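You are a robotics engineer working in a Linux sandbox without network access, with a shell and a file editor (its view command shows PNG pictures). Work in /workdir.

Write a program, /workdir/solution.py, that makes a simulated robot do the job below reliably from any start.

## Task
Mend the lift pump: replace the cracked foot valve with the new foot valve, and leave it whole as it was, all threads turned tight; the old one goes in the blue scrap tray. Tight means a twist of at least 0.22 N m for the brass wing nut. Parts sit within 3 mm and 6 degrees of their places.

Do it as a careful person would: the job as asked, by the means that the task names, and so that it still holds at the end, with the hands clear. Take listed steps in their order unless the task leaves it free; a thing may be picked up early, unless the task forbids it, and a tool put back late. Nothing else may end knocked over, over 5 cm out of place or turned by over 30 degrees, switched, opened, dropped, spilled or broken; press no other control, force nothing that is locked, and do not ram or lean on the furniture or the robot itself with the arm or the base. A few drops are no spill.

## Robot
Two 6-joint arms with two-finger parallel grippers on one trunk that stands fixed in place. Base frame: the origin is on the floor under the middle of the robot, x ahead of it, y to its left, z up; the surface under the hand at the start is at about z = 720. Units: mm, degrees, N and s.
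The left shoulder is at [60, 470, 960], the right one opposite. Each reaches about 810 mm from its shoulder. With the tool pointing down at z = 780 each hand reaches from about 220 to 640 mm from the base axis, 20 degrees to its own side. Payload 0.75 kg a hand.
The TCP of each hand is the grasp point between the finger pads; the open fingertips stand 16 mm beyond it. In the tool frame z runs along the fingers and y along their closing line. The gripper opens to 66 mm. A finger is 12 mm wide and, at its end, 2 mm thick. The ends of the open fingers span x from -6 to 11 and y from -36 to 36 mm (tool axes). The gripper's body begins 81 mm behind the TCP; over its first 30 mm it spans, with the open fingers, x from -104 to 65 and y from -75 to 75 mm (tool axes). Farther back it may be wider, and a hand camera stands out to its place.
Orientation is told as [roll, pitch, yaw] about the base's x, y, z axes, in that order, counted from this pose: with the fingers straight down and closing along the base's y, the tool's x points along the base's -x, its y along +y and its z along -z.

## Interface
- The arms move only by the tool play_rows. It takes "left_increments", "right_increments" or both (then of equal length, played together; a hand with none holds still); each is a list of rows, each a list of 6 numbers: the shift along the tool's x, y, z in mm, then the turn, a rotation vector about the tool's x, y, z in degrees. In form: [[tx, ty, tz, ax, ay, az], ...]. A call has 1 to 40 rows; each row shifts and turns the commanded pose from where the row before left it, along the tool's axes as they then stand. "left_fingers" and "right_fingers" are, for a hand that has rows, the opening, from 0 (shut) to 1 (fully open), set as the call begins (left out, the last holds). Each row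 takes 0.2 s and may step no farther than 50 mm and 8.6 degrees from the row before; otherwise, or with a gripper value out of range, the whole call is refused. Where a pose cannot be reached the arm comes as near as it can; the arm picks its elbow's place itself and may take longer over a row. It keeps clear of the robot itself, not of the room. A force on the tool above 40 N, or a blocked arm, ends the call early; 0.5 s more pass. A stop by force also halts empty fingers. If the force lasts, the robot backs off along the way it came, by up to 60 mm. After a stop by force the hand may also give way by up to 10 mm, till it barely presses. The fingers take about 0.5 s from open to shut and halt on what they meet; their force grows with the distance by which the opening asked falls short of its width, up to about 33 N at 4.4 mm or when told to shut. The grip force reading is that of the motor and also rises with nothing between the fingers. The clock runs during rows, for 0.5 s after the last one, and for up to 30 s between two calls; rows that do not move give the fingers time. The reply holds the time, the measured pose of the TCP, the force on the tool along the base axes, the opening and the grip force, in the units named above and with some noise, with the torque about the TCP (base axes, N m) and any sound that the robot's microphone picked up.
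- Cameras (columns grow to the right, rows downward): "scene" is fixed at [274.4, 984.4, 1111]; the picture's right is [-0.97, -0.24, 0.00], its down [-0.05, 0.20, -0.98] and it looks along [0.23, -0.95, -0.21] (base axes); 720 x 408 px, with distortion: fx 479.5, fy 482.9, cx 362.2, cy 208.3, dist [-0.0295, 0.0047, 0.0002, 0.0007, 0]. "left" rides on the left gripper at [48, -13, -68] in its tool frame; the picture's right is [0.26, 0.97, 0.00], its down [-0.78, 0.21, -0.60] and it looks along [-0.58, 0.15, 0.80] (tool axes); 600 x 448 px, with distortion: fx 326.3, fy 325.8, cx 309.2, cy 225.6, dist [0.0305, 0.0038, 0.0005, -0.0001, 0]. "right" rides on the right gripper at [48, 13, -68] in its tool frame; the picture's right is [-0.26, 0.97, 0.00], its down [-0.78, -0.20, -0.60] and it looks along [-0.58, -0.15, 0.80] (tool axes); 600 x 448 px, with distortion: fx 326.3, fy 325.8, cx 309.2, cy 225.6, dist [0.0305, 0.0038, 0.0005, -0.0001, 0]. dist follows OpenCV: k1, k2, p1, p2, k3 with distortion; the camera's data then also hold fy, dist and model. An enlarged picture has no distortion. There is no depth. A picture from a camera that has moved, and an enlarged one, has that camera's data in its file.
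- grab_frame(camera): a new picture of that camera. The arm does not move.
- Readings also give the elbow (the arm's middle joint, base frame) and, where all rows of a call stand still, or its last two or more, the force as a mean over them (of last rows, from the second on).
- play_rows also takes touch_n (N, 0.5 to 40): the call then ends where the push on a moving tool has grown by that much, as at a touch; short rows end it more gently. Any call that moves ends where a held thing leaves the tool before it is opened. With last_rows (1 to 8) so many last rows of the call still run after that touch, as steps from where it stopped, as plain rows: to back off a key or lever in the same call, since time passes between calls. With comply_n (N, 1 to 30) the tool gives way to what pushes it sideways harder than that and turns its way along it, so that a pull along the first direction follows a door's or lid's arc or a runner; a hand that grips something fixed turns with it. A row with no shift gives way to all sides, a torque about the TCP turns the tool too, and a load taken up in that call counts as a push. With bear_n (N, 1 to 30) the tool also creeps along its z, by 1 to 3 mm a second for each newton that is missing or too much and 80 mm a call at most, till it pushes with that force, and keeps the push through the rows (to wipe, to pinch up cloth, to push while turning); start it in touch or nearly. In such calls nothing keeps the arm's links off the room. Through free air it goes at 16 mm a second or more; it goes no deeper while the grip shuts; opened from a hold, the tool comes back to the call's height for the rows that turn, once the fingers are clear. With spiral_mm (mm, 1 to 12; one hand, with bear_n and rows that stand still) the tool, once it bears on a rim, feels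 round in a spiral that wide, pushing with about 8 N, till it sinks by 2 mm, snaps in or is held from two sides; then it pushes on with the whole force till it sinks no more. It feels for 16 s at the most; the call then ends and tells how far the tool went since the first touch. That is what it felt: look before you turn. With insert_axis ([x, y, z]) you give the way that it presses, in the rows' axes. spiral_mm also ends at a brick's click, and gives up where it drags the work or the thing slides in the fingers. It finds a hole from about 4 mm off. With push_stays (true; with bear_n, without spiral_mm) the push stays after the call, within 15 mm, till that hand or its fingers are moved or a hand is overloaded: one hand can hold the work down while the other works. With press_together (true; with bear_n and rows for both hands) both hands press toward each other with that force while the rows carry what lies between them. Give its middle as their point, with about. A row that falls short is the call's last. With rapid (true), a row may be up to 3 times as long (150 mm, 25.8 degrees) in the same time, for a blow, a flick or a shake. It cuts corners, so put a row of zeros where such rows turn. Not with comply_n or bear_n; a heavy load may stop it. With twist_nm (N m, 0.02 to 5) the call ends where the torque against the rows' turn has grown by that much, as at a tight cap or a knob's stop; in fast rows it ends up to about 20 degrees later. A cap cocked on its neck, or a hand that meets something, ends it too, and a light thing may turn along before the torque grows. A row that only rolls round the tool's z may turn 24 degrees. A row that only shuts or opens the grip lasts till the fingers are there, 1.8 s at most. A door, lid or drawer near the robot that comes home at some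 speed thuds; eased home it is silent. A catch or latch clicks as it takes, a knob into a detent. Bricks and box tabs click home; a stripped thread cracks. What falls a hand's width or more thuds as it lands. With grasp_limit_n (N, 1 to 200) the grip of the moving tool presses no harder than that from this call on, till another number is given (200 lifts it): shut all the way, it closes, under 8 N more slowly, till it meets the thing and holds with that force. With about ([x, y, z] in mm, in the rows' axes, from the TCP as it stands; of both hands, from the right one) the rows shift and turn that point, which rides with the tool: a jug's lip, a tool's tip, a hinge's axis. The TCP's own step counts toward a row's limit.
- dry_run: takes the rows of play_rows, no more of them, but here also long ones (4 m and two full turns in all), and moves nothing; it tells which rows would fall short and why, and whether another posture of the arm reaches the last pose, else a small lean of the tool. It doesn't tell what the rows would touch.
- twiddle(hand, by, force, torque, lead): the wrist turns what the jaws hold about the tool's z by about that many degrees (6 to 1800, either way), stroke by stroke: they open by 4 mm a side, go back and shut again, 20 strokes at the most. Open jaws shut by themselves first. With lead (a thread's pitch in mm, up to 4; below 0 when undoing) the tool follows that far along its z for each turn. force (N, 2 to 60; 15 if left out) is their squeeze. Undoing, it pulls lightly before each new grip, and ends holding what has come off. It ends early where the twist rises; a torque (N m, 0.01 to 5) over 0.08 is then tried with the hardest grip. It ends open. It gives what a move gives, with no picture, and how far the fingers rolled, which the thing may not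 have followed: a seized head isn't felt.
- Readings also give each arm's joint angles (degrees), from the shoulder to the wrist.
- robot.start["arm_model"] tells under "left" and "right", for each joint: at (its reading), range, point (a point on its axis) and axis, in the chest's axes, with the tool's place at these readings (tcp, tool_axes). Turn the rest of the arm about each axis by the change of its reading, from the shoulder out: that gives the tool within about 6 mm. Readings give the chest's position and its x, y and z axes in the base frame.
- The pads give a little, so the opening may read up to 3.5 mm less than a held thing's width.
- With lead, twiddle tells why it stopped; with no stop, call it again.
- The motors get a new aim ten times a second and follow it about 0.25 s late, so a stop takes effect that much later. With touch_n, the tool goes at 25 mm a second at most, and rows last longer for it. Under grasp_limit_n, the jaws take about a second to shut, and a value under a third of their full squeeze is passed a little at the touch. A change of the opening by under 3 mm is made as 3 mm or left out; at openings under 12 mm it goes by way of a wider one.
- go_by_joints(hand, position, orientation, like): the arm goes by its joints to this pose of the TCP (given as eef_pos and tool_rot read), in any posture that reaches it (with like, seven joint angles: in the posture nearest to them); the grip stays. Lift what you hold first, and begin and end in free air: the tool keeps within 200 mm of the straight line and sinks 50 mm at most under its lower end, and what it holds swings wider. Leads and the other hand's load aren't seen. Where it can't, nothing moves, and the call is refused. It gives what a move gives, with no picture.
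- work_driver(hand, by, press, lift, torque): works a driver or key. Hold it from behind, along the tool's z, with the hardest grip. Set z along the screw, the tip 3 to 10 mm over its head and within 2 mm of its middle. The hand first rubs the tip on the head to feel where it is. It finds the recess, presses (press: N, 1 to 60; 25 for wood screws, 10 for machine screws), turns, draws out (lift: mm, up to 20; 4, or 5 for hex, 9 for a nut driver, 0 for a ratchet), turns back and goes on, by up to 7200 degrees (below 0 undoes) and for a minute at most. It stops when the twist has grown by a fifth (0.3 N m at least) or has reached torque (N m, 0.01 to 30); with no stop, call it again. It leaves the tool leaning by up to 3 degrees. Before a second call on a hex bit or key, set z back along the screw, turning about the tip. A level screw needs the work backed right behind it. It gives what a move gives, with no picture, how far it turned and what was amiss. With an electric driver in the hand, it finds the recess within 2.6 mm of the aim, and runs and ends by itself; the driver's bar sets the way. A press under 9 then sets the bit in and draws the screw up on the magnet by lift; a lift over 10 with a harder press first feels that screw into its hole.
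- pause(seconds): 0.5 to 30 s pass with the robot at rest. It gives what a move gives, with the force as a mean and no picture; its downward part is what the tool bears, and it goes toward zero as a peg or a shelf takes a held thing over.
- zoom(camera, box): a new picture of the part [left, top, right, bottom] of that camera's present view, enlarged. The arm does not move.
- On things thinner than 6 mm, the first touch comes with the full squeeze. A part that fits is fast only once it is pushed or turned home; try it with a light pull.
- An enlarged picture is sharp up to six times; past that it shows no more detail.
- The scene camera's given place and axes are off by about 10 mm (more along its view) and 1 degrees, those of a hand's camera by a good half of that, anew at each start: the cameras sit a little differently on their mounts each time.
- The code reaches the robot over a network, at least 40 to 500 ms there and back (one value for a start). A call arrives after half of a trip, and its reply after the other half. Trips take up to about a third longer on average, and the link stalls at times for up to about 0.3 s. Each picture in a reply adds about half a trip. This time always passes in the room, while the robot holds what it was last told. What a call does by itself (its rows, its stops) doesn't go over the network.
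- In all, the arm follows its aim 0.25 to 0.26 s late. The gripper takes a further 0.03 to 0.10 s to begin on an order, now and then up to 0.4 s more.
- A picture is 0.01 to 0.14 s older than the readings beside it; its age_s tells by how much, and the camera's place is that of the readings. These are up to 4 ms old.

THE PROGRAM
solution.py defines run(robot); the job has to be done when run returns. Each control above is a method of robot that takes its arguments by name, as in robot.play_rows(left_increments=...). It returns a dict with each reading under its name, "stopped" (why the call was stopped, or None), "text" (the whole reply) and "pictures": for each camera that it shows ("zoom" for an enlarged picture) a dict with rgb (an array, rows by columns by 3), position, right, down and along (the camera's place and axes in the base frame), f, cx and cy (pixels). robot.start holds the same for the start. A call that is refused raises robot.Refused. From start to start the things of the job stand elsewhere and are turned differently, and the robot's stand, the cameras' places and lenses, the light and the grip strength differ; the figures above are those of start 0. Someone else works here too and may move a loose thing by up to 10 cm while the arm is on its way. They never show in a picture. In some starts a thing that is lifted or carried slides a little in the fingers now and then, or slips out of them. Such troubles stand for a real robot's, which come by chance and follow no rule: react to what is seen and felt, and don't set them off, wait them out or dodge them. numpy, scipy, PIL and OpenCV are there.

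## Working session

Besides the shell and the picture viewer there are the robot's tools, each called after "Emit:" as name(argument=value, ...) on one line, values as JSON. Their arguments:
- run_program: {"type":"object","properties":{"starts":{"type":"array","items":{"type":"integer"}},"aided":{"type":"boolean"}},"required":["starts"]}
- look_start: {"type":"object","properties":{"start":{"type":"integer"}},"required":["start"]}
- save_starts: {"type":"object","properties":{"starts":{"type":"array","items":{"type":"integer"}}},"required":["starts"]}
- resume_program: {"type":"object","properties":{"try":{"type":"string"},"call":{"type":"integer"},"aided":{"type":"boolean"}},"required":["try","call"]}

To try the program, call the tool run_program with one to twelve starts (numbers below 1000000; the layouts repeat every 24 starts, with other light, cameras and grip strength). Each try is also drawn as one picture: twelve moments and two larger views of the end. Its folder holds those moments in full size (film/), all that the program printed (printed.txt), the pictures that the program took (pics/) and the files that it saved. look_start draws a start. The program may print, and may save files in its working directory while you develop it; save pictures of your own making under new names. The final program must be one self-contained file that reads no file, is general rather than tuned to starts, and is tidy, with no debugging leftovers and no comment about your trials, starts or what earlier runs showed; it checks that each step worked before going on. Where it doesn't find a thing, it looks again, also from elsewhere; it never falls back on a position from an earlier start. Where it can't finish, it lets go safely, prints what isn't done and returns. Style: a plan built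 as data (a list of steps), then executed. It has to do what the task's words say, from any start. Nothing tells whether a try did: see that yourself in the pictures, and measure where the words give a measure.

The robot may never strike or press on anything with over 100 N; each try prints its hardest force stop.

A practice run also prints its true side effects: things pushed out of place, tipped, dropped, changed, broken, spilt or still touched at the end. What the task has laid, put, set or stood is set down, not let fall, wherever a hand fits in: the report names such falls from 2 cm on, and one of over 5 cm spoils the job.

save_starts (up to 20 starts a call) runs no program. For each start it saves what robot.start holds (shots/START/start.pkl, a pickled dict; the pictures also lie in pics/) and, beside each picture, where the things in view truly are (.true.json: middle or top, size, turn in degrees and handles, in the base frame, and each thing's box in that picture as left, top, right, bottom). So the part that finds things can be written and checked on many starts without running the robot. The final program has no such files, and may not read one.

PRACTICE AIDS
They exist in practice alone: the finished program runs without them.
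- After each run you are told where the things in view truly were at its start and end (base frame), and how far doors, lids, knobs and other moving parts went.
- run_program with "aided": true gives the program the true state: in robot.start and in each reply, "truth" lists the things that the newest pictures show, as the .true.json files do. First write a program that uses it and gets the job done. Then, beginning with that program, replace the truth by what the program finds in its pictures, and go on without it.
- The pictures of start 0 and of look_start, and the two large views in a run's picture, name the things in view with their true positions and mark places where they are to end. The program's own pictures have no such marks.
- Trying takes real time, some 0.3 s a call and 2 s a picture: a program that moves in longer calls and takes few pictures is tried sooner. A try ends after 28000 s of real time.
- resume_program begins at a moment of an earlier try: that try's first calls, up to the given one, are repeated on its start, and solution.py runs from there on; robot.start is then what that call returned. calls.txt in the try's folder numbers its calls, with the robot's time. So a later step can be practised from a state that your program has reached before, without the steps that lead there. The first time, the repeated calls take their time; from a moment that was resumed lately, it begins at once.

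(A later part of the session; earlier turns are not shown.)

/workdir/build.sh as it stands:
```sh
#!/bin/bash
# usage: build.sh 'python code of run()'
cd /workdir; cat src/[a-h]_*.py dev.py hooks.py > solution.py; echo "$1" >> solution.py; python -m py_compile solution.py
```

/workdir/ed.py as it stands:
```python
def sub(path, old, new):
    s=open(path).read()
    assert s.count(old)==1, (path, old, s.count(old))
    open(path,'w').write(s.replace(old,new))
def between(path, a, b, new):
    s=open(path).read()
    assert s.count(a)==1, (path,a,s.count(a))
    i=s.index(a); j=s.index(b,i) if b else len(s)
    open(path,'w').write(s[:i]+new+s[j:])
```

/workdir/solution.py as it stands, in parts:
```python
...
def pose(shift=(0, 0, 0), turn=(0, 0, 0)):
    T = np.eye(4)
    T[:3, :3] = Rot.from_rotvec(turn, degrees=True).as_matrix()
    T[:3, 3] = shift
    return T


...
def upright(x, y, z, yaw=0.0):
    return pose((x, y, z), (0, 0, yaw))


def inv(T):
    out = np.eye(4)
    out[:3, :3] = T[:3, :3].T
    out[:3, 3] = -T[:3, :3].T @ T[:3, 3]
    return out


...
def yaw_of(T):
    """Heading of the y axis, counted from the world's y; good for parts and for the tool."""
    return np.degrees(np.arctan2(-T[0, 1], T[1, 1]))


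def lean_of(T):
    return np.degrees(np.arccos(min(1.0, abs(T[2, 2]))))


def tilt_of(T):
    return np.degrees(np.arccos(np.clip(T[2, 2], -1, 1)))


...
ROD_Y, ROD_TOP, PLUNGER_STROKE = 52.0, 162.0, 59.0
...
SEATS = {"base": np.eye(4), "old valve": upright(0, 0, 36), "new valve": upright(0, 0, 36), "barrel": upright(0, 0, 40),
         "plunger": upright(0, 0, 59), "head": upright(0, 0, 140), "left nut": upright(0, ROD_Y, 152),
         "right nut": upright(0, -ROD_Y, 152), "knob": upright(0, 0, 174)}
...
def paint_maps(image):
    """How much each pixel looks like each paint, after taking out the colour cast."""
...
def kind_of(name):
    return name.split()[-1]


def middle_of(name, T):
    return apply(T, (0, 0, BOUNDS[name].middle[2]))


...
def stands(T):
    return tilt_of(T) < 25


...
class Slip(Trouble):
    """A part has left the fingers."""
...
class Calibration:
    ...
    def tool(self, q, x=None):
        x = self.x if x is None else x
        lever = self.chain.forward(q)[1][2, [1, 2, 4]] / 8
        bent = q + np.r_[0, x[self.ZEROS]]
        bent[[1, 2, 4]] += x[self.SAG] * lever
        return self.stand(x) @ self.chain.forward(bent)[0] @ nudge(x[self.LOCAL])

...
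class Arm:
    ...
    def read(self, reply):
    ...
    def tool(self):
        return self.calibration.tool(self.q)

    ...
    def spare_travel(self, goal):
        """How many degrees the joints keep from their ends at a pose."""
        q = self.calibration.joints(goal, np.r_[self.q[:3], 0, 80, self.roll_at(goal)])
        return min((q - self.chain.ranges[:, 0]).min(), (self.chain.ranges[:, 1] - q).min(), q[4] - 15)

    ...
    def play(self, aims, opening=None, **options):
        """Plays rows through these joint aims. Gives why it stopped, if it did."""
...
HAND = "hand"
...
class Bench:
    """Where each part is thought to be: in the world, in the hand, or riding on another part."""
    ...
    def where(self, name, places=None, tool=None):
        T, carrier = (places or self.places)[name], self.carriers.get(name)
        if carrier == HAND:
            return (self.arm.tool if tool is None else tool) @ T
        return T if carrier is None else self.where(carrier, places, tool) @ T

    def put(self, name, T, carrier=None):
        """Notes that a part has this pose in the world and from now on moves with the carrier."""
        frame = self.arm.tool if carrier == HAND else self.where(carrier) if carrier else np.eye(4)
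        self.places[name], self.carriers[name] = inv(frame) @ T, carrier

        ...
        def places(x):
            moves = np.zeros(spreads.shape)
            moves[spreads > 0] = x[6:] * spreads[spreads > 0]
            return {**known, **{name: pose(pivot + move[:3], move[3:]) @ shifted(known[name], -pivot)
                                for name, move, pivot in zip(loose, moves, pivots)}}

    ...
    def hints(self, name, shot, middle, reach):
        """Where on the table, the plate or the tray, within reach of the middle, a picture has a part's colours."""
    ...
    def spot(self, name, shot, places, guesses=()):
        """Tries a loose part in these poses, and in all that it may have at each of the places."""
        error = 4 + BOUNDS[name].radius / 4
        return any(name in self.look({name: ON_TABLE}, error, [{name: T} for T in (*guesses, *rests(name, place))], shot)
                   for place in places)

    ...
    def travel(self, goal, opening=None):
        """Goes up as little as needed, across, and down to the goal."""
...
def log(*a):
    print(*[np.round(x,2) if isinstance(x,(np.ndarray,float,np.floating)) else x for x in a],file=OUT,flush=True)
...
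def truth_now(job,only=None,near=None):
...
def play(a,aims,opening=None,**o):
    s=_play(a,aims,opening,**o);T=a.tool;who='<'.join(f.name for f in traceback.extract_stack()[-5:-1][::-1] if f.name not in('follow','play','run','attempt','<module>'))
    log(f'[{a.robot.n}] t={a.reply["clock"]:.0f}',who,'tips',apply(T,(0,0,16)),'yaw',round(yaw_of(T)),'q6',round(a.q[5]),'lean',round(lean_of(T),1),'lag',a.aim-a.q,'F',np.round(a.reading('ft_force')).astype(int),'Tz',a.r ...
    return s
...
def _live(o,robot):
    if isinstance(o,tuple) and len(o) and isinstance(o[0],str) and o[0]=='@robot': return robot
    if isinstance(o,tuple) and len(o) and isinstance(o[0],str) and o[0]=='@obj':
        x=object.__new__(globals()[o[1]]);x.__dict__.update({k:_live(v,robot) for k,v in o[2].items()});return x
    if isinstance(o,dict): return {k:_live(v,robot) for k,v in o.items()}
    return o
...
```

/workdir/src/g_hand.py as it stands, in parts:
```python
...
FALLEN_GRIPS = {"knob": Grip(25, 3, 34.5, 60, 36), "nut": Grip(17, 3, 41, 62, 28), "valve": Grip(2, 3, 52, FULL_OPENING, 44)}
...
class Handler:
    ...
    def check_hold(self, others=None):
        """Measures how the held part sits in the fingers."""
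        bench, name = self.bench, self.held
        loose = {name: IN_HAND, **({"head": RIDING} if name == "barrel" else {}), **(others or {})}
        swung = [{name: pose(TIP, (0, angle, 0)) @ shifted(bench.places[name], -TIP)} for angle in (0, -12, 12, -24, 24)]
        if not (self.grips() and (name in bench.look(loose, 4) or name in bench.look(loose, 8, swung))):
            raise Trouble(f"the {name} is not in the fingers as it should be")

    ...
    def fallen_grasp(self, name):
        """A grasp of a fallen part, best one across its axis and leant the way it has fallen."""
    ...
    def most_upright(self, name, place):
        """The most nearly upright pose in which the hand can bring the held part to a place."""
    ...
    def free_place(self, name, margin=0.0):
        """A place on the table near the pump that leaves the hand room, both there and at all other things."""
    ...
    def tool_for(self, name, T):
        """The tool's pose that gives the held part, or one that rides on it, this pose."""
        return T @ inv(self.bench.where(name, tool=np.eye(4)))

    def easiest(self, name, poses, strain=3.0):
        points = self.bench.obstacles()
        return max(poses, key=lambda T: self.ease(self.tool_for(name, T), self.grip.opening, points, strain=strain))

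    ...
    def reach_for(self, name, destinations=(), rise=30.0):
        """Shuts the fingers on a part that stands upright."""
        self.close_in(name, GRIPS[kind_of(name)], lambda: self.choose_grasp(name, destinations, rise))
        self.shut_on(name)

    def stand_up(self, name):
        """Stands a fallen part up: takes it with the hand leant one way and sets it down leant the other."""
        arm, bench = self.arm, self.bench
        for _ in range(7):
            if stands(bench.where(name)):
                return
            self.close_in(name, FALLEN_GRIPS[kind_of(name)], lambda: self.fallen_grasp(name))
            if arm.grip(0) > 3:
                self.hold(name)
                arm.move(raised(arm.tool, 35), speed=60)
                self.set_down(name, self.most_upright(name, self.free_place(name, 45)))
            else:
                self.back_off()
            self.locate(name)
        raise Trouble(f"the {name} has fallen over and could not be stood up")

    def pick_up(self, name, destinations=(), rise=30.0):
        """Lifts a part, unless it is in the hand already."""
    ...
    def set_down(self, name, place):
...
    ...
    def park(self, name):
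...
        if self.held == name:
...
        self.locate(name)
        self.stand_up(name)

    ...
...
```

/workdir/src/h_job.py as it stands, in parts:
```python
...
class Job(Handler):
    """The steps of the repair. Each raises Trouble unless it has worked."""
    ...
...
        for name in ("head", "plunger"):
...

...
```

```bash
            self.arm.move(raised(self.arm.tool, 28), speed=60)
        self.check_hold()

    # ---- placing

    def back_off(self):
        """Opens the fingers and draws them up clear of the part."""
        arm = self.arm
        arm.load = 0.0
        arm.relax()
        arm.grip(self.grip.opening)
        arm.move(raised(arm.tool, self.grip.approach + 12), speed=60)

    def set_down(self, name, place):
        """Lowers the held part till it rests in this pose, and lets it go."""
        arm, bench = self.arm, self.bench
        floor = apply(place, SKINS[name])[:, 2].min()
        bench.travel(self.tool_for(name, raised(place, 36)))
        if self.grip not in FALLEN_GRIPS.values():
            self.check_hold()
        arm.move(self.tool_for(name, raised(place, 10)), speed=60)
        sunk = raised(arm.tool, floor - 5 - apply(bench.where(name), SKINS[name])[:, 2].min())
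        arm.load = 0.0
        arm.feel(sunk)
        there = bench.where(name)
        turn = upright(0, 0, 0, yaw_of(there)) if stands(place) else there
        bench.put(name, resting(name, turn, (*middle_of(name, there)[:2], floor)))
        self.back_off()

    def park(self, name):
        """Sees to it that a part which is off the pump stands on the table."""
        if self.held == name:
            self.set_down(name, self.easiest(name, any_way_round(pose(self.free_place(name)))))
        self.locate(name)
        self.stand_up(name)

    def line_up(self, name, T, within, others=None):
        """Brings the held part to a pose in free air, by sight."""
        for _ in range(4):
            self.check_hold(others)
            off = gap(self.bench.where(name), T)
            if norm(off[:2]) < within and abs(off[2]) < 2.5 and norm(off[3:]) < 1.5:
                return
            self.adjust(self.tool_for(name, T), within * 0.7, name)

    def insert(self, name, seat, force, within):
        """Lowers the held part to its seat, feeling round where it stays on a rim. Tells whether it is in."""
        arm, bench = self.arm, self.bench
        arm.feel(raised(arm.tool, seat[2, 3] - bench.where(name)[2, 3]), speed=20)
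        arm.bear(-force - arm.load)
        if bench.where(name)[2, 3] > seat[2, 3] + within:
            arm.seek(force)
            arm.bear(-force - arm.load)
        self.check_hold(self.anchors())
        off = gap(bench.where(name), seat)
        return abs(off[2]) < within and norm(off[:2]) < 3.5

    def lay_aside(self):
        """Lowers whatever is in the fingers to a free place till it touches the table, and lets it go."""
        arm, bench, name = self.arm, self.bench, self.held
        place = self.easiest(name, any_way_round(pose(self.free_place(name))))
        bench.travel(self.tool_for(name, raised(place, 45)))
        arm.load = 0.0
        arm.feel(self.tool_for(name, raised(place, -5)), speed=20)
        bench.put(name, place)
        self.back_off()

    def recover(self, trouble, afresh):
        """Gets the hand clear after a trouble, and finds a part that has left the fingers.

        A part that is still held is kept, unless the step is to begin afresh or the hold has changed.
        """
        arm, bench, name = self.arm, self.bench, self.held
        if name is None:
            return self.back_off()
        if arm.opening > 3 and not isinstance(trouble, Slip):
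            arm.feel(raised(arm.tool, 15))
            if self.grips() and not afresh and self.grip not in FALLEN_GRIPS.values():
                return
            self.lay_aside()
        else:
            there = bench.where(name)
            seated = norm(gap(there, SEATS[name])[:2]) < 12
            height = THREAD_TOP if kind_of(name) == "nut" else SEATS[name][2, 3]
            bench.put(name, upright(*there[:2, 3], height if seated else 0, yaw_of(there)))
            self.back_off()
        self.locate(name)
''')
f='src/h_job.py'
sub(f,'''PITCH, THREAD_TOP, TIGHT_READING, BARREL_LIFT = 1.25, 159.4, 0.65, 34.0
BARREL_EXIT, TRAY_FLOOR = (-100, 0, 5), 4.0
''','''TIGHT_READING = 0.65  # N m at the wrist, its friction included: well over the 0.22 that a nut needs
BARREL_LIFT, BARREL_EXIT = 34.0, (-100, 0, 5)
''')
sub('src/b_model.py','''PLATE, PLATE_TOP''','''PITCH, THREAD_TOP = 1.25, 159.4
PLATE, PLATE_TOP''') if False else None
s=open('src/b_model.py').read().replace('PLATE, PLATE_TOP = ','PITCH, THREAD_TOP = 1.25, 159.4\nPLATE, PLATE_TOP = ');open('src/b_model.py','w').write(s)
between(f,'    def pull_knob',None,'''    def take_off(self, name, loosen):
        """Frees a part from the pump, unless it is free already, and stands it on the table."""
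        if self.held != name and not self.is_loose(name):
            loosen(self, name)
        self.park(name)

    def pull_off(self, knob):
        """The knob is a push fit: it draws the plunger up to the head, then comes off."""
        arm, bench = self.arm, self.bench
        self.reach_for(knob, rise=90)
        self.hold(knob)
        start = raised(arm.tool, SEATS[knob][2, 3] - bench.where(knob)[2, 3])
        bench.put("plunger", raised(SEATS["plunger"], PLUNGER_STROKE))
        arm.load = 4.0
        arm.feel(raised(start, PLUNGER_STROKE))
        arm.load = 0.0
        for pull in (15, 20, 25, 30, 34):
            if arm.bear(pull, 5) or arm.tool[2, 3] > start[2, 3] + PLUNGER_STROKE + 12:
                break
        if arm.tool[2, 3] < start[2, 3] + PLUNGER_STROKE + 8:
            bench.put(knob, raised(SEATS[knob], PLUNGER_STROKE))
            raise Trouble("the knob does not come off")
        arm.move(raised(start, PLUNGER_STROKE + 32))
        self.check_hold()

    def lower_plunger(self):
        """Pushes the plunger down by its rod, harder and harder, till it stands on the foot valve."""
        arm, bench, seat = self.arm, self.bench, SEATS["plunger"]
        for _ in range(4):
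            self.reach_for("plunger", [seat], 0)
            bottom = raised(arm.tool, seat[2, 3] - bench.where("plunger")[2, 3])
            arm.load = -4.0
            arm.feel(bottom, speed=25)
            arm.load = 0.0
            for force in (8, 12, 16, 20, 24):
                before = arm.tool[2, 3]
                arm.bear(-force)
                if arm.tool[2, 3] < bottom[2, 3] + 1 and arm.tool[2, 3] > before - 1:
                    break
            bench.put("plunger", raised(seat, max(0, arm.tool[2, 3] - bottom[2, 3])))
            self.back_off()
            if self.sight("plunger") and self.in_seat("plunger", 2.5):
                return
        raise Trouble("the plunger does not go down")

    def nut_grasp(self, nut, way):
        """The grasp across a nut's wings that leaves the wrist most room to turn this way."""
        arm, there = self.arm, self.bench.where(nut)
        tools = [arm.within_reach(there @ grasp_of(nut, yaw, 0)) for yaw in GRIPS["nut"].yaws]
        tool = min((T for T in tools if abs(arm.roll_at(T)) < arm.ROLL), key=lambda T: way * arm.roll_at(T))
        return inv(there) @ raised(tool, 0.08 * lean_of(tool))

    def grip_nut(self, nut, way):
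        """Takes a nut anew for a stroke this way. Upright fingers just roll back round it; leaning ones are lifted."""
        arm, bench = self.arm, self.bench
        tool = bench.where(nut) @ self.nut_grasp(nut, way)
        there, leaning = norm(gap(arm.tool, tool)[:3]) < 12, lean_of(tool) > 4
        if there and not leaning:
            self.roll_back(nut, way)
        else:
            if there:
                self.back_off()
            self.close_in(nut, GRIPS["nut"]._replace(opening=34) if leaning else GRIPS["nut"], lambda: self.nut_grasp(nut, way))
        self.shut_on(nut)

    def roll_back(self, nut, way):
        arm, bench = self.arm, self.bench
        arm.relax()
        arm.grip(GRIPS["nut"].opening)
        for first in (True, False):
            goal = bench.where(nut) @ self.nut_grasp(nut, way)
            angle = arm.roll_at(goal) - arm.roll_at(arm.tool)
            if abs(angle) > 6:
                arm.roll(angle)
            if first and not self.sight(nut):
                raise Trouble(f"the {nut} is not seen on its tie rod")
        for _ in range(2):
            off = gap(arm.tool, goal)
            if norm(off[:2]) > 1.6 or abs(off[2]) > 2.2:
                arm.feel(goal)

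    def turn(self, nut, angle, **options):
        """Turns the gripped nut by this angle, or as far as the wrist can. Gives why it stopped, if it did."""
        arm, bench = self.arm, self.bench
        before, there = arm.q[5], bench.where(nut)
        stopped = arm.roll(np.clip(angle, -arm.ROLL - before, arm.ROLL - before), **options)
        done = arm.q[5] - before
        height = np.clip(there[2, 3] + PITCH * done / 360, SEATS[nut][2, 3], THREAD_TOP)
        bench.put(nut, upright(*SEATS[nut][:2, 3], height, yaw_of(there) + done))
        return stopped

    def comes_off(self, nut):
        """Tries a light pull on the gripped nut."""
        arm, bench = self.arm, self.bench
        arm.relax()
        tool, there = arm.tool, bench.where(nut)
        arm.bear(7)
        if arm.tool[2, 3] < tool[2, 3] + 5:
            arm.relax()
            return False
        bench.put(nut, arm.tool @ inv(tool) @ there)
        self.hold(nut)
        arm.feel(raised(tool, 30))
        return True

    def unscrew(self, nut):
        for _ in range(20):
            self.grip_nut(nut, 1)
            self.turn(nut, 360)
            if self.bench.where(nut)[2, 3] > THREAD_TOP - 1.5 and self.comes_off(nut):
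                return self.check_hold()
        raise Trouble(f"the {nut} does not come off")

    def load_barrel(self):
        """Notes that the head and the plunger ride on the barrel."""
        for name in ("head", "plunger"):
            self.bench.put(name, self.bench.where("barrel") @ inv(SEATS["barrel"]) @ SEATS[name], "barrel")

    def lift_out(self, barrel):
        """Lifts the barrel till its head is off the tie rods, then draws it out between them."""
        arm, bench = self.arm, self.bench
        self.load_barrel()
        self.reach_for(barrel, rise=BARREL_LIFT)
        self.hold(barrel)
        for _ in range(3):
            arm.feel(raised(arm.tool, SEATS[barrel][2, 3] + BARREL_LIFT - bench.where(barrel)[2, 3]))
            self.check_hold()
            if bench.where("head")[2, 3] > ROD_TOP + 7:
                return arm.move(shifted(arm.tool, BARREL_EXIT), speed=80)
        raise Trouble("the barrel does not come up")

    def is_scrapped(self):
        there = self.bench.where("old valve")
        return self.held != "old valve" and self.bench.over_tray(middle_of("old valve", there)) and there[2, 3] < 35

    def scrap_old_valve(self):
        bench, name = self.bench, "old valve"
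        if self.held != name:
            if self.is_scrapped() and not stands(bench.where(name)):
                return
            self.find("tray")
        self.pick_up(name)
        for _ in range(5):
            tray = bench.where("tray")
            places = [T for x in (0, -6, 6) for y in (0, -15, 15) for T in any_way_round(tray @ upright(x, y, TRAY_FLOOR))[::3]]
            place = self.easiest(name, places, strain=0.3)
            bench.travel(self.tool_for(name, raised(place, 90)))
            self.locate("tray")
            if norm(gap(tray, bench.where("tray"))[:2]) < 12:
                break
        else:
            raise Trouble("the hand could not be lined up with the tray")
        self.set_down(name, bench.where("tray") @ inv(tray) @ place)
        self.locate(name)
        if not self.is_scrapped():
            raise Trouble("the old valve is not in the tray")

    def fit_in(self, name, hover, force, within):
        """Takes a round part, lines it up this high over its seat, and lowers it in."""
        arm, bench = self.arm, self.bench
        self.pick_up(name, any_way_round(SEATS[name]))
        seat = self.easiest(name, any_way_round(raised(SEATS[name], hover + 10))) @ pose((0, 0, -hover - 10))
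        bench.travel(self.tool_for(name, raised(seat, hover + 10)))
        for _ in range(4):
            self.line_up(name, raised(seat, hover), 1.1, self.anchors())
            over = arm.tool
            if self.insert(name, seat, force, within):
                bench.put(name, bench.where(name))
                return self.back_off()
            arm.feel(over)
        raise Trouble(f"the {name} does not go into its place")

    def seat_new_valve(self):
        self.fit_in("new valve", 18, 4, 2.5)
        if not (self.sight("new valve") and self.in_seat("new valve")):
            raise Trouble("the new valve is not in its seat")

    def head_is_threaded(self):
        """Whether both ears of the head are down over the tie rods, not hanging on their ends."""
        if "head" not in self.bench.look({"head": HANGING}, 5):
            raise Trouble("the head is not seen")
        return apply(self.bench.where("head"), [(0, side * ROD_Y, 0) for side in SIDES])[:, 2].max() < ROD_TOP - 2

    def thread_head(self):
        """Lowers the barrel till the head that rides on it has taken both tie rods."""
        arm, bench = self.arm, self.bench
        for _ in range(5):
            self.line_up("head", upright(0, 0, ROD_TOP + 6), 0.8)
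            over, riding = arm.tool, bench.places["head"]
            arm.feel(raised(over, ROD_TOP - 6 - bench.where("head")[2, 3]), speed=20)
            for radius in (2.0, 3.5, None):
                if self.head_is_threaded():
                    return
                if radius:
                    arm.rub(radius)
            arm.feel(over)
            bench.places["head"] = riding
        raise Trouble("the head does not go over the tie rods")

    def seat_barrel(self):
        arm, bench, name = self.arm, self.bench, "barrel"
        self.load_barrel()
        if self.held != name and not self.is_loose(name):
            self.lift_out(name)
        self.pick_up(name, [SEATS[name]], BARREL_LIFT)
        over = raised(SEATS["head"], BARREL_LIFT)
        bench.travel(shifted(self.tool_for("head", over), BARREL_EXIT))
        self.check_hold()
        arm.move(raised(self.tool_for("head", over), 5), speed=60)
        self.thread_head()
        for _ in range(4):
            arm.feel(self.tool_for(name, raised(SEATS[name], 12)), speed=20)
            if self.insert(name, SEATS[name], 6, 2.5):
                break
        else:
            raise Trouble("the barrel does not go into its seat")
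        for part in ("head", name):
            bench.put(part, bench.where(part))
        bench.put("plunger", SEATS["plunger"])
        self.back_off()
        if not all(self.sight(part) and self.in_seat(part) for part in ("head", name)):
            raise Trouble("the barrel and its head are not down")

    def start_nut(self, nut):
        """Sets a nut on its tie rod and turns it till the thread holds."""
        arm, bench = self.arm, self.bench
        if self.held != nut and not self.is_loose(nut):
            self.unscrew(nut)
        ways = any_way_round(upright(*SEATS[nut][:2, 3], THREAD_TOP))
        self.pick_up(nut, ways[::3], 25)
        start = self.easiest(nut, [T for T in ways if -10 < arm.roll_at(self.tool_for(nut, T)) < 160])
        bench.travel(self.tool_for(nut, raised(start, 25)))
        for _ in range(5):
            self.line_up(nut, raised(start, 8), 1.0, self.anchors())
            over = arm.tool
            if not self.insert(nut, start, 6, 1.3):
                arm.feel(raised(over, 4))
                continue
            self.turn(nut, -180)
            if not self.comes_off(nut):
                return
        raise Trouble(f"the {nut} does not take its thread")

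    def run_down(self, nut):
        """Runs a nut down to just over the head, which one tight nut alone would tip."""
        def angle_left():
            return (self.bench.where(nut)[2, 3] - SEATS[nut][2, 3] - 0.25) / PITCH * 360

        for _ in range(20):
            self.grip_nut(nut, -1)
            if angle_left() < 20 or self.turn(nut, -angle_left(), twist_nm=0.25) or angle_left() < 10:
                return self.back_off()
        raise Trouble(f"the {nut} does not run down")

    def is_tight(self, nut):
        """Turns the gripped nut on in small steps till the wrist feels the full twist."""
        for _ in range(20):
            if abs(self.arm.reading("wrist_torque")[2]) > TIGHT_READING:
                return True
            self.turn(nut, -4)
        return False

    def tighten(self, nut):
        for _ in range(20):
            self.grip_nut(nut, -1)
            near = self.bench.where(nut)[2, 3] < SEATS[nut][2, 3] + 2
            if self.turn(nut, -360, step=10 if near else 23, twist_nm=0.25) and self.is_tight(nut):
                break
        else:
            raise Trouble(f"the {nut} does not get tight")
        self.back_off()
        if not (self.sight(nut) and self.in_seat(nut, 1.5)):
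            raise Trouble(f"the {nut} is tight but not down")

    def put_knob_on(self):
        self.arm.heard.clear()
        if self.held == "knob" or self.is_loose("knob"):
            self.fit_in("knob", 23, 8, 8)

    def press_knob(self):
        """Presses on the knob with shut fingertips, harder and harder, till it snaps home."""
        arm, bench = self.arm, self.bench
        tip = bench.where("knob")[2, 3] + SKINS["knob"][:, 2].max()
        top = arm.within_reach(hand_at(0, 0, tip, yaw_of(arm.tool), forward=TIP[0]))
        bench.travel(raised(top, 12), 0)
        self.adjust(raised(top, 8), 1.5, "knob")
        arm.feel(top, speed=20)
        for force in (8, 14, 20, 26, 31, 35):
            if any("snap" in sound for sound in arm.heard) or arm.bear(-force, 4):
                break
        arm.relax()
        arm.move(raised(top, 30), speed=60)
        arm.grip(FULL_OPENING)
        if not (self.sight("knob") and self.in_seat("knob", 2.5)):
            raise Trouble("the knob is not home")

    def check_tray(self):
        for name in ("tray", "old valve"):
            self.find(name)
        if not self.is_scrapped():
            self.scrap_old_valve()

    def inspect(self):
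        """Looks the pump over from three sides, and leaves the hand clear of all."""
        bench, parts = self.bench, ["barrel", "head", "knob", *NUTS]
        seen = set()
        for x, y, yaw in ((-90, -110, 60), (-60, 130, -75), (-130, 0, 0)):
            bench.travel(hand_at(x, y, 250, yaw))
            seen |= set(bench.look({name: ON_ROD if name in NUTS else SHIFTED for name in parts}))
        for name in parts:
            askew = name in ("barrel", "head") and abs(yaw_of(bench.where(name))) > 6
            if name not in seen or askew or not self.in_seat(name, 3):
                raise Trouble(f"the {name} is not in its place")

    def let_go(self):
        """Leaves the hand empty and clear when the job cannot be finished."""
        if self.held and self.arm.opening > 3:
            self.lay_aside()
        else:
            self.back_off()
        self.bench.travel(hand_at(-130, 0, 250, 0))


PLAN = [
    ("measure the pump", Job.measure_pump),
    ("find the new valve", Job.find, "new valve"),
    ("find the tray", Job.find, "tray"),
    ("pull the knob off", Job.take_off, "knob", Job.pull_off),
    ("push the plunger down", Job.lower_plunger),
    ("unscrew the left wing nut", Job.take_off, "left nut", Job.unscrew),
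    ("unscrew the right wing nut", Job.take_off, "right nut", Job.unscrew),
    ("lift off the barrel with its head and plunger", Job.take_off, "barrel", Job.lift_out),
    ("lay the cracked valve in the tray", Job.scrap_old_valve),
    ("seat the new valve", Job.seat_new_valve),
    ("put the barrel back with its head and plunger", Job.seat_barrel),
    ("start the left wing nut", Job.start_nut, "left nut"),
    ("run the left wing nut down", Job.run_down, "left nut"),
    ("start the right wing nut", Job.start_nut, "right nut"),
    ("screw the right wing nut tight", Job.tighten, "right nut"),
    ("screw the left wing nut tight", Job.tighten, "left nut"),
    ("try the right wing nut again", Job.tighten, "right nut"),
    ("put the knob on the plunger", Job.put_knob_on),
    ("press the knob home", Job.press_knob),
    ("see that the cracked valve lies in the tray", Job.check_tray),
    ("look the pump over", Job.inspect),
]
TRIES = 6


def attempt(job, step, things, refused):
    """Tries a step till it works. Gives the last trouble if it never does."""
    trouble = None
    for number in range(TRIES):
        try:
            if trouble:
                job.recover(trouble, afresh=number % 2 == 0)
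            step(job, *things)
            return None
        except (Trouble, refused) as error:
            trouble = error
            print(f"  {trouble}")
    return trouble


def run(robot):
    try:
        job = Job(start_looking(robot))
    except (Trouble, robot.Refused) as trouble:
        return print(f"Nothing is done: {trouble}.")
    for number, (words, step, *things) in enumerate(PLAN):
        print(words)
        trouble = attempt(job, step, things, robot.Refused)
        if trouble:
            attempt(job, Job.let_go, (), robot.Refused)
            return print(f"Stopped: {trouble}. Not done: {'; '.join(words for words, *_ in PLAN[number:])}.")
    print("The pump is mended and the cracked valve lies in the tray.")
''')
between(f,'    def find_loose_things','    def take_off','')
# dev harness
between('hooks.py','def dev_run','RECORD=','''def dev_run(robot,path=None,first=0,last=99,tries=6,plan=None):
    t0=time.time()
    job=restore(robot,path) if path else Job(start_looking(Proxy(robot)))
    for i,(words,step,*things) in list(enumerate(plan or PLAN))[first:last+1]:
        ckpt(job,i);log('=====',i,words,f'real {time.time()-t0:.0f}')
        for k in range(tries):
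            try:
                if k: job.recover(trouble,k%2==0)
                step(job,*things);break
            except Exception as e:
                trouble=e;log('TROUBLE',i,repr(e));log(traceback.format_exc());print('trouble',i,e);ckpt(job,f'fail{i}_{k}')
                try: peek(job,job.arm.tool[:3,3]*[1,1,0]+[0,0,110],170,'trouble')
                except Exception: pass
                if not isinstance(e,Trouble): return job
        else: print('failed',i,words);return job
    ckpt(job,i+1);log(f'real {time.time()-t0:.0f}');print('done');return job
START=int(os.getcwd().split('start')[-1]) if 'start' in os.getcwd() else 0
''')
sub('hooks.py',"if RECORD and (who!='sight_nut' or","if RECORD and (not any(s is ON_ROD for s in loose.values()) or")
sub('hooks.py',"first=max(fits[:len(guesses)],key=lambda f:f.merit(f.own[f.names[0]]))","first=max([f for f in fits if f.names[0]==fits[0].names[0]],key=lambda f:f.merit(f.own[f.names[0]])+3*(f is fits[0]))")
sub('hooks.py',"who=traceback.extract_stack()[-2].name\n    log(","who='<'.join(f.name for f in traceback.extract_stack()[-6:-1][::-1] if f.name[0]!='<')\n    log(")
sub('hooks.py',"'tilt',b.where(m)[:2,2]*57.3,","'tilt',round(tilt_of(b.where(m))),b.where(m)[:2,2]*57.3,")
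E
./build.sh 'def run(robot): dev_run(robot)'; python -m pyflakes solution.py 2>&1 | head; cat x6.py | head -30
```

```text
python3.13: No module named pyflakes
def run(robot):
    robot,b=restore(robot,'/workdir/runs/013_start0/ck_t11.pkl');a=b.arm;pump=upright(555,280,720);t0=time.time()
    R=np.eye(6)[5]*a.spin_sign
    nutlook(b,'nut');tr(robot,pump,['wing'])
    a.grip(0);a0=a.aim.copy()
    for k in list(range(3,33,3))+list(range(32,60,1))+list(range(60,120,3)):
        s=a.play([a0-R*k]*4);st(b,f'{k} {s}')
        if k%3==0 and k<60 or k%12==0:
            b.look({'left nut':[.3,.3,.3,.3,.3,5],'head':SEATED},(14,10,6,4,2.5,2));log('      nut',six(b.places['left nut']),[t['yaw'] for t in robot.truth['brass wing nut']])
        if s or 'heard' in a.reply['text'] or abs(a.reading('wrist_torque')[2])>2.5: break
    szoom(robot,apply(pump,(0,52,165)),40,'nut');tr(robot,pump,['wing'])
```

```bash
cd /workdir && python - <<'E'
from ed import *
f='src/g_hand.py'
between(f,'    def lay_aside','    def recover','''    def lay_aside(self):
        """Sets the held part down at a free place, as nearly upright as the hand can."""
        name = self.held
        self.set_down(name, self.most_upright(name, self.free_place(name, 45)), by_sight=False)

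''')
sub(f,'''                self.set_down(name, self.most_upright(name, self.free_place(name, 45)))
''','''                self.lay_aside()
''')
sub(f,'def set_down(self, name, place):','def set_down(self, name, place, by_sight=True):')
sub(f,'''        if self.grip not in FALLEN_GRIPS.values():
            self.check_hold()''','''        if by_sight:
            self.check_hold()''')
f='src/h_job.py'
between(f,'    def load_barrel','    def lift_out','')
sub(f,'''        self.load_barrel()
        self.reach_for(barrel''','''        for name in ("head", "plunger"):
            bench.put(name, bench.where(barrel) @ inv(SEATS[barrel]) @ SEATS[name], barrel)
        self.reach_for(barrel''')
sub(f,'''        self.load_barrel()
''','')
sub(f,'''        self.reach_for(knob, rise=90)
''','''        self.reach_for(knob, rise=SEATS[knob][2, 3] + PLUNGER_STROKE + 32 - bench.where(knob)[2, 3])
''')
E
cat > scen.py <<'E'
def dropper(name,x,y,h,lean=0):
    done=[]
    def step(job):
        if not done:
            job.pick_up(name)
            T=job.easiest(name,[upright(x,y,h,yaw)@pose(turn=(0,lean,0)) for yaw in range(0,360,20)])
            job.bench.travel(job.tool_for(name,T));done.append(1)
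            job.arm.play([job.arm.aim]*6,66);raise Slip('dev drop')
        job.park(name);log('STOOD',name);truth_now(job,[kind_of(name)])
    return (f'drop {name} {x} {y} {h} {lean}',step)
def drops(name,n,seed):
    r=np.random.default_rng(seed);out=[]
    for k in range(n):
        x,y=[(-110,r.uniform(-120,120)),(r.uniform(-60,0),r.choice([-1,1])*r.uniform(75,130)),(-150,r.uniform(-100,100))][k%3]
        out.append(dropper(name,round(x),round(y),round(r.uniform(60,170)) if k%3!=1 else 190,round(r.uniform(-30,30)) if k%3!=1 else 0))
    return out
E
./build.sh "$(cat scen.py)
def run(robot):
    if START in (7,31,2,15): dev_run(robot)
    elif START in (16,17): dev_run(robot,plan=PLAN[:3]+drops('new valve',8,START))
    elif START in (18,19): dev_run(robot,plan=PLAN[:5]+drops('knob',8,START))
    else: dev_run(robot,plan=PLAN[:6]+drops('left nut',7,START))
"
cat > rp.py <<'E'
# offline replay helpers
import sys,glob,pickle
src=open('/workdir/solution.py').read();exec(src)
RECORD=False
class FakeRobot:
    n=0;truth={};pump=None
def load(f):
    r=pickle.load(open(f,'rb'));rob=FakeRobot();b=_live(r['bench'],rob);b.arm=_live(r['arm'],rob);rob.truth=r['truth'];rob.pump=r['pump']
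    if not hasattr(b.arm.chain,'ranges'): b.arm.chain.ranges=np.array([[-175,175],[-104,70],[2,178],[-175,175],[-105,126],[-175,175.]])
    v=object.__new__(View);v.focal,v.centre=r['focal'],r['centre'];v.rgb=cv2.imdecode(r['png'],1);v.size=np.array(v.rgb.shape[1::-1])
    v.image=cv2.GaussianBlur(v.rgb.astype(np.float32),(0,0),.6);v.maps=paint_maps(v.image)
    j=Job(b.arm);j.bench=b;r['loose']={k:globals()[s] if isinstance(s,str) else s for k,s in r['loose'].items()}
    return j,(v,r['q']),r
Bench.look=_look;Bench.fit=_fit
E
cat > y2.py <<'E'
exec(open('rp.py').read())
for pat,name in (('runs/026_start14/look0653*','knob'),('runs/026_start14/look0655*','knob'),('runs/026_start3/look0493*','right nut'),('runs/026_start3/look0468*','right nut')):
    j,shot,r=load(sorted(glob.glob(pat))[0]);b=j.bench;t=time.time()
    h=b.hints(name,shot,j.arm.tool[:2,3],330);print(pat,np.array(h));ok=b.spot(name,shot,h);T=b.where(name)
    print(ok,middle_of(name,T),tilt_of(T),f'{time.time()-t:.1f}s');truth_now(j,[kind_of(name)])
    if not stands(T):
        j.grip=FALLEN_GRIPS[kind_of(name)];t=time.time();G=T@j.fallen_grasp(name);print('grasp',G[:3,3],yaw_of(G),lean_of(G),j.arm.spare_travel(G),f'{time.time()-t:.1f}s')
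        b.places[name]=inv(G)@T;b.carriers[name]=HAND;t=time.time();p=j.free_place(name,45);U=j.most_upright(name,p);G=j.tool_for(name,U);print(p,tilt_of(U),G[:3,3],yaw_of(G),lean_of(G),j.arm.spare_travel(G),f'{time.time()-t:.1f}s')
E
python y2.py
```

```text
runs/026_start14/look0653* [[-177.69  -68.87    0.  ]]
True [-173.4   -72.73   18.48] 179.4277869170591 1.7s
        truth red pump knob [-172.  -72.] z [ 0. 37.] yaw -75.0 tilt 180
grasp [-173.87  -75.85   19.93] 80.28614713159726 42.00000000000001 19.188016795844845 0.5s
[-80. 220.   0.] 95.71367190202075 [-79.39 220.94  22.37] 59.99999999999999 42.00000000000001 26.66680407373866 0.8s
runs/026_start14/look0655* [[-173.71  -72.03    0.  ]]
True [-173.27  -73.1    18.41] 177.0268395759544 1.5s
        truth red pump knob [-172.  -72.] z [ 0. 37.] yaw -75.0 tilt 180
grasp [-173.79  -76.36   19.87] 76.04364572924416 42.00000000000001 20.638604097295 0.4s
[-80. 220.   0.] 94.50785423383199 [-79.19 220.81  22.21] 59.99999999999999 42.00000000000001 26.63115071809012 0.8s
runs/026_start3/look0493* [[ 76.42 190.2    0.  ]
 [ -7.25  61.97  20.  ]
 [  9.57  87.2   20.  ]]
True [ 71.4  190.18   8.34] 120.86465093435585 1.5s
        truth brass wing nut [ 0. 52.] z [153. 178.] yaw -37.0 tilt 0
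        truth brass wing nut [ 72. 190.] z [-6. 23.] yaw -48.0 tilt 120
grasp [ 66.83 195.46  16.57] -49.15476921875383 41.99999999999997 24.444351559466902 0.5s
[  0. 300.   0.] 36.864650934355744 [ -1.3  307.35  23.38] 100.00000000000001 41.999999999999886 23.271383673899678 0.5s
runs/026_start3/look0468* [[-217.   -118.51    0.  ]
 [ -42.98  -75.48   20.  ]]
True [-218.37 -118.13   12.5 ] 0.0 2.1s
        truth brass wing nut [ 0. 52.] z [153. 178.] yaw -37.0 tilt 0
        truth brass wing nut [-218. -117.] z [ 0. 25.] yaw 84.0 tilt 0
```

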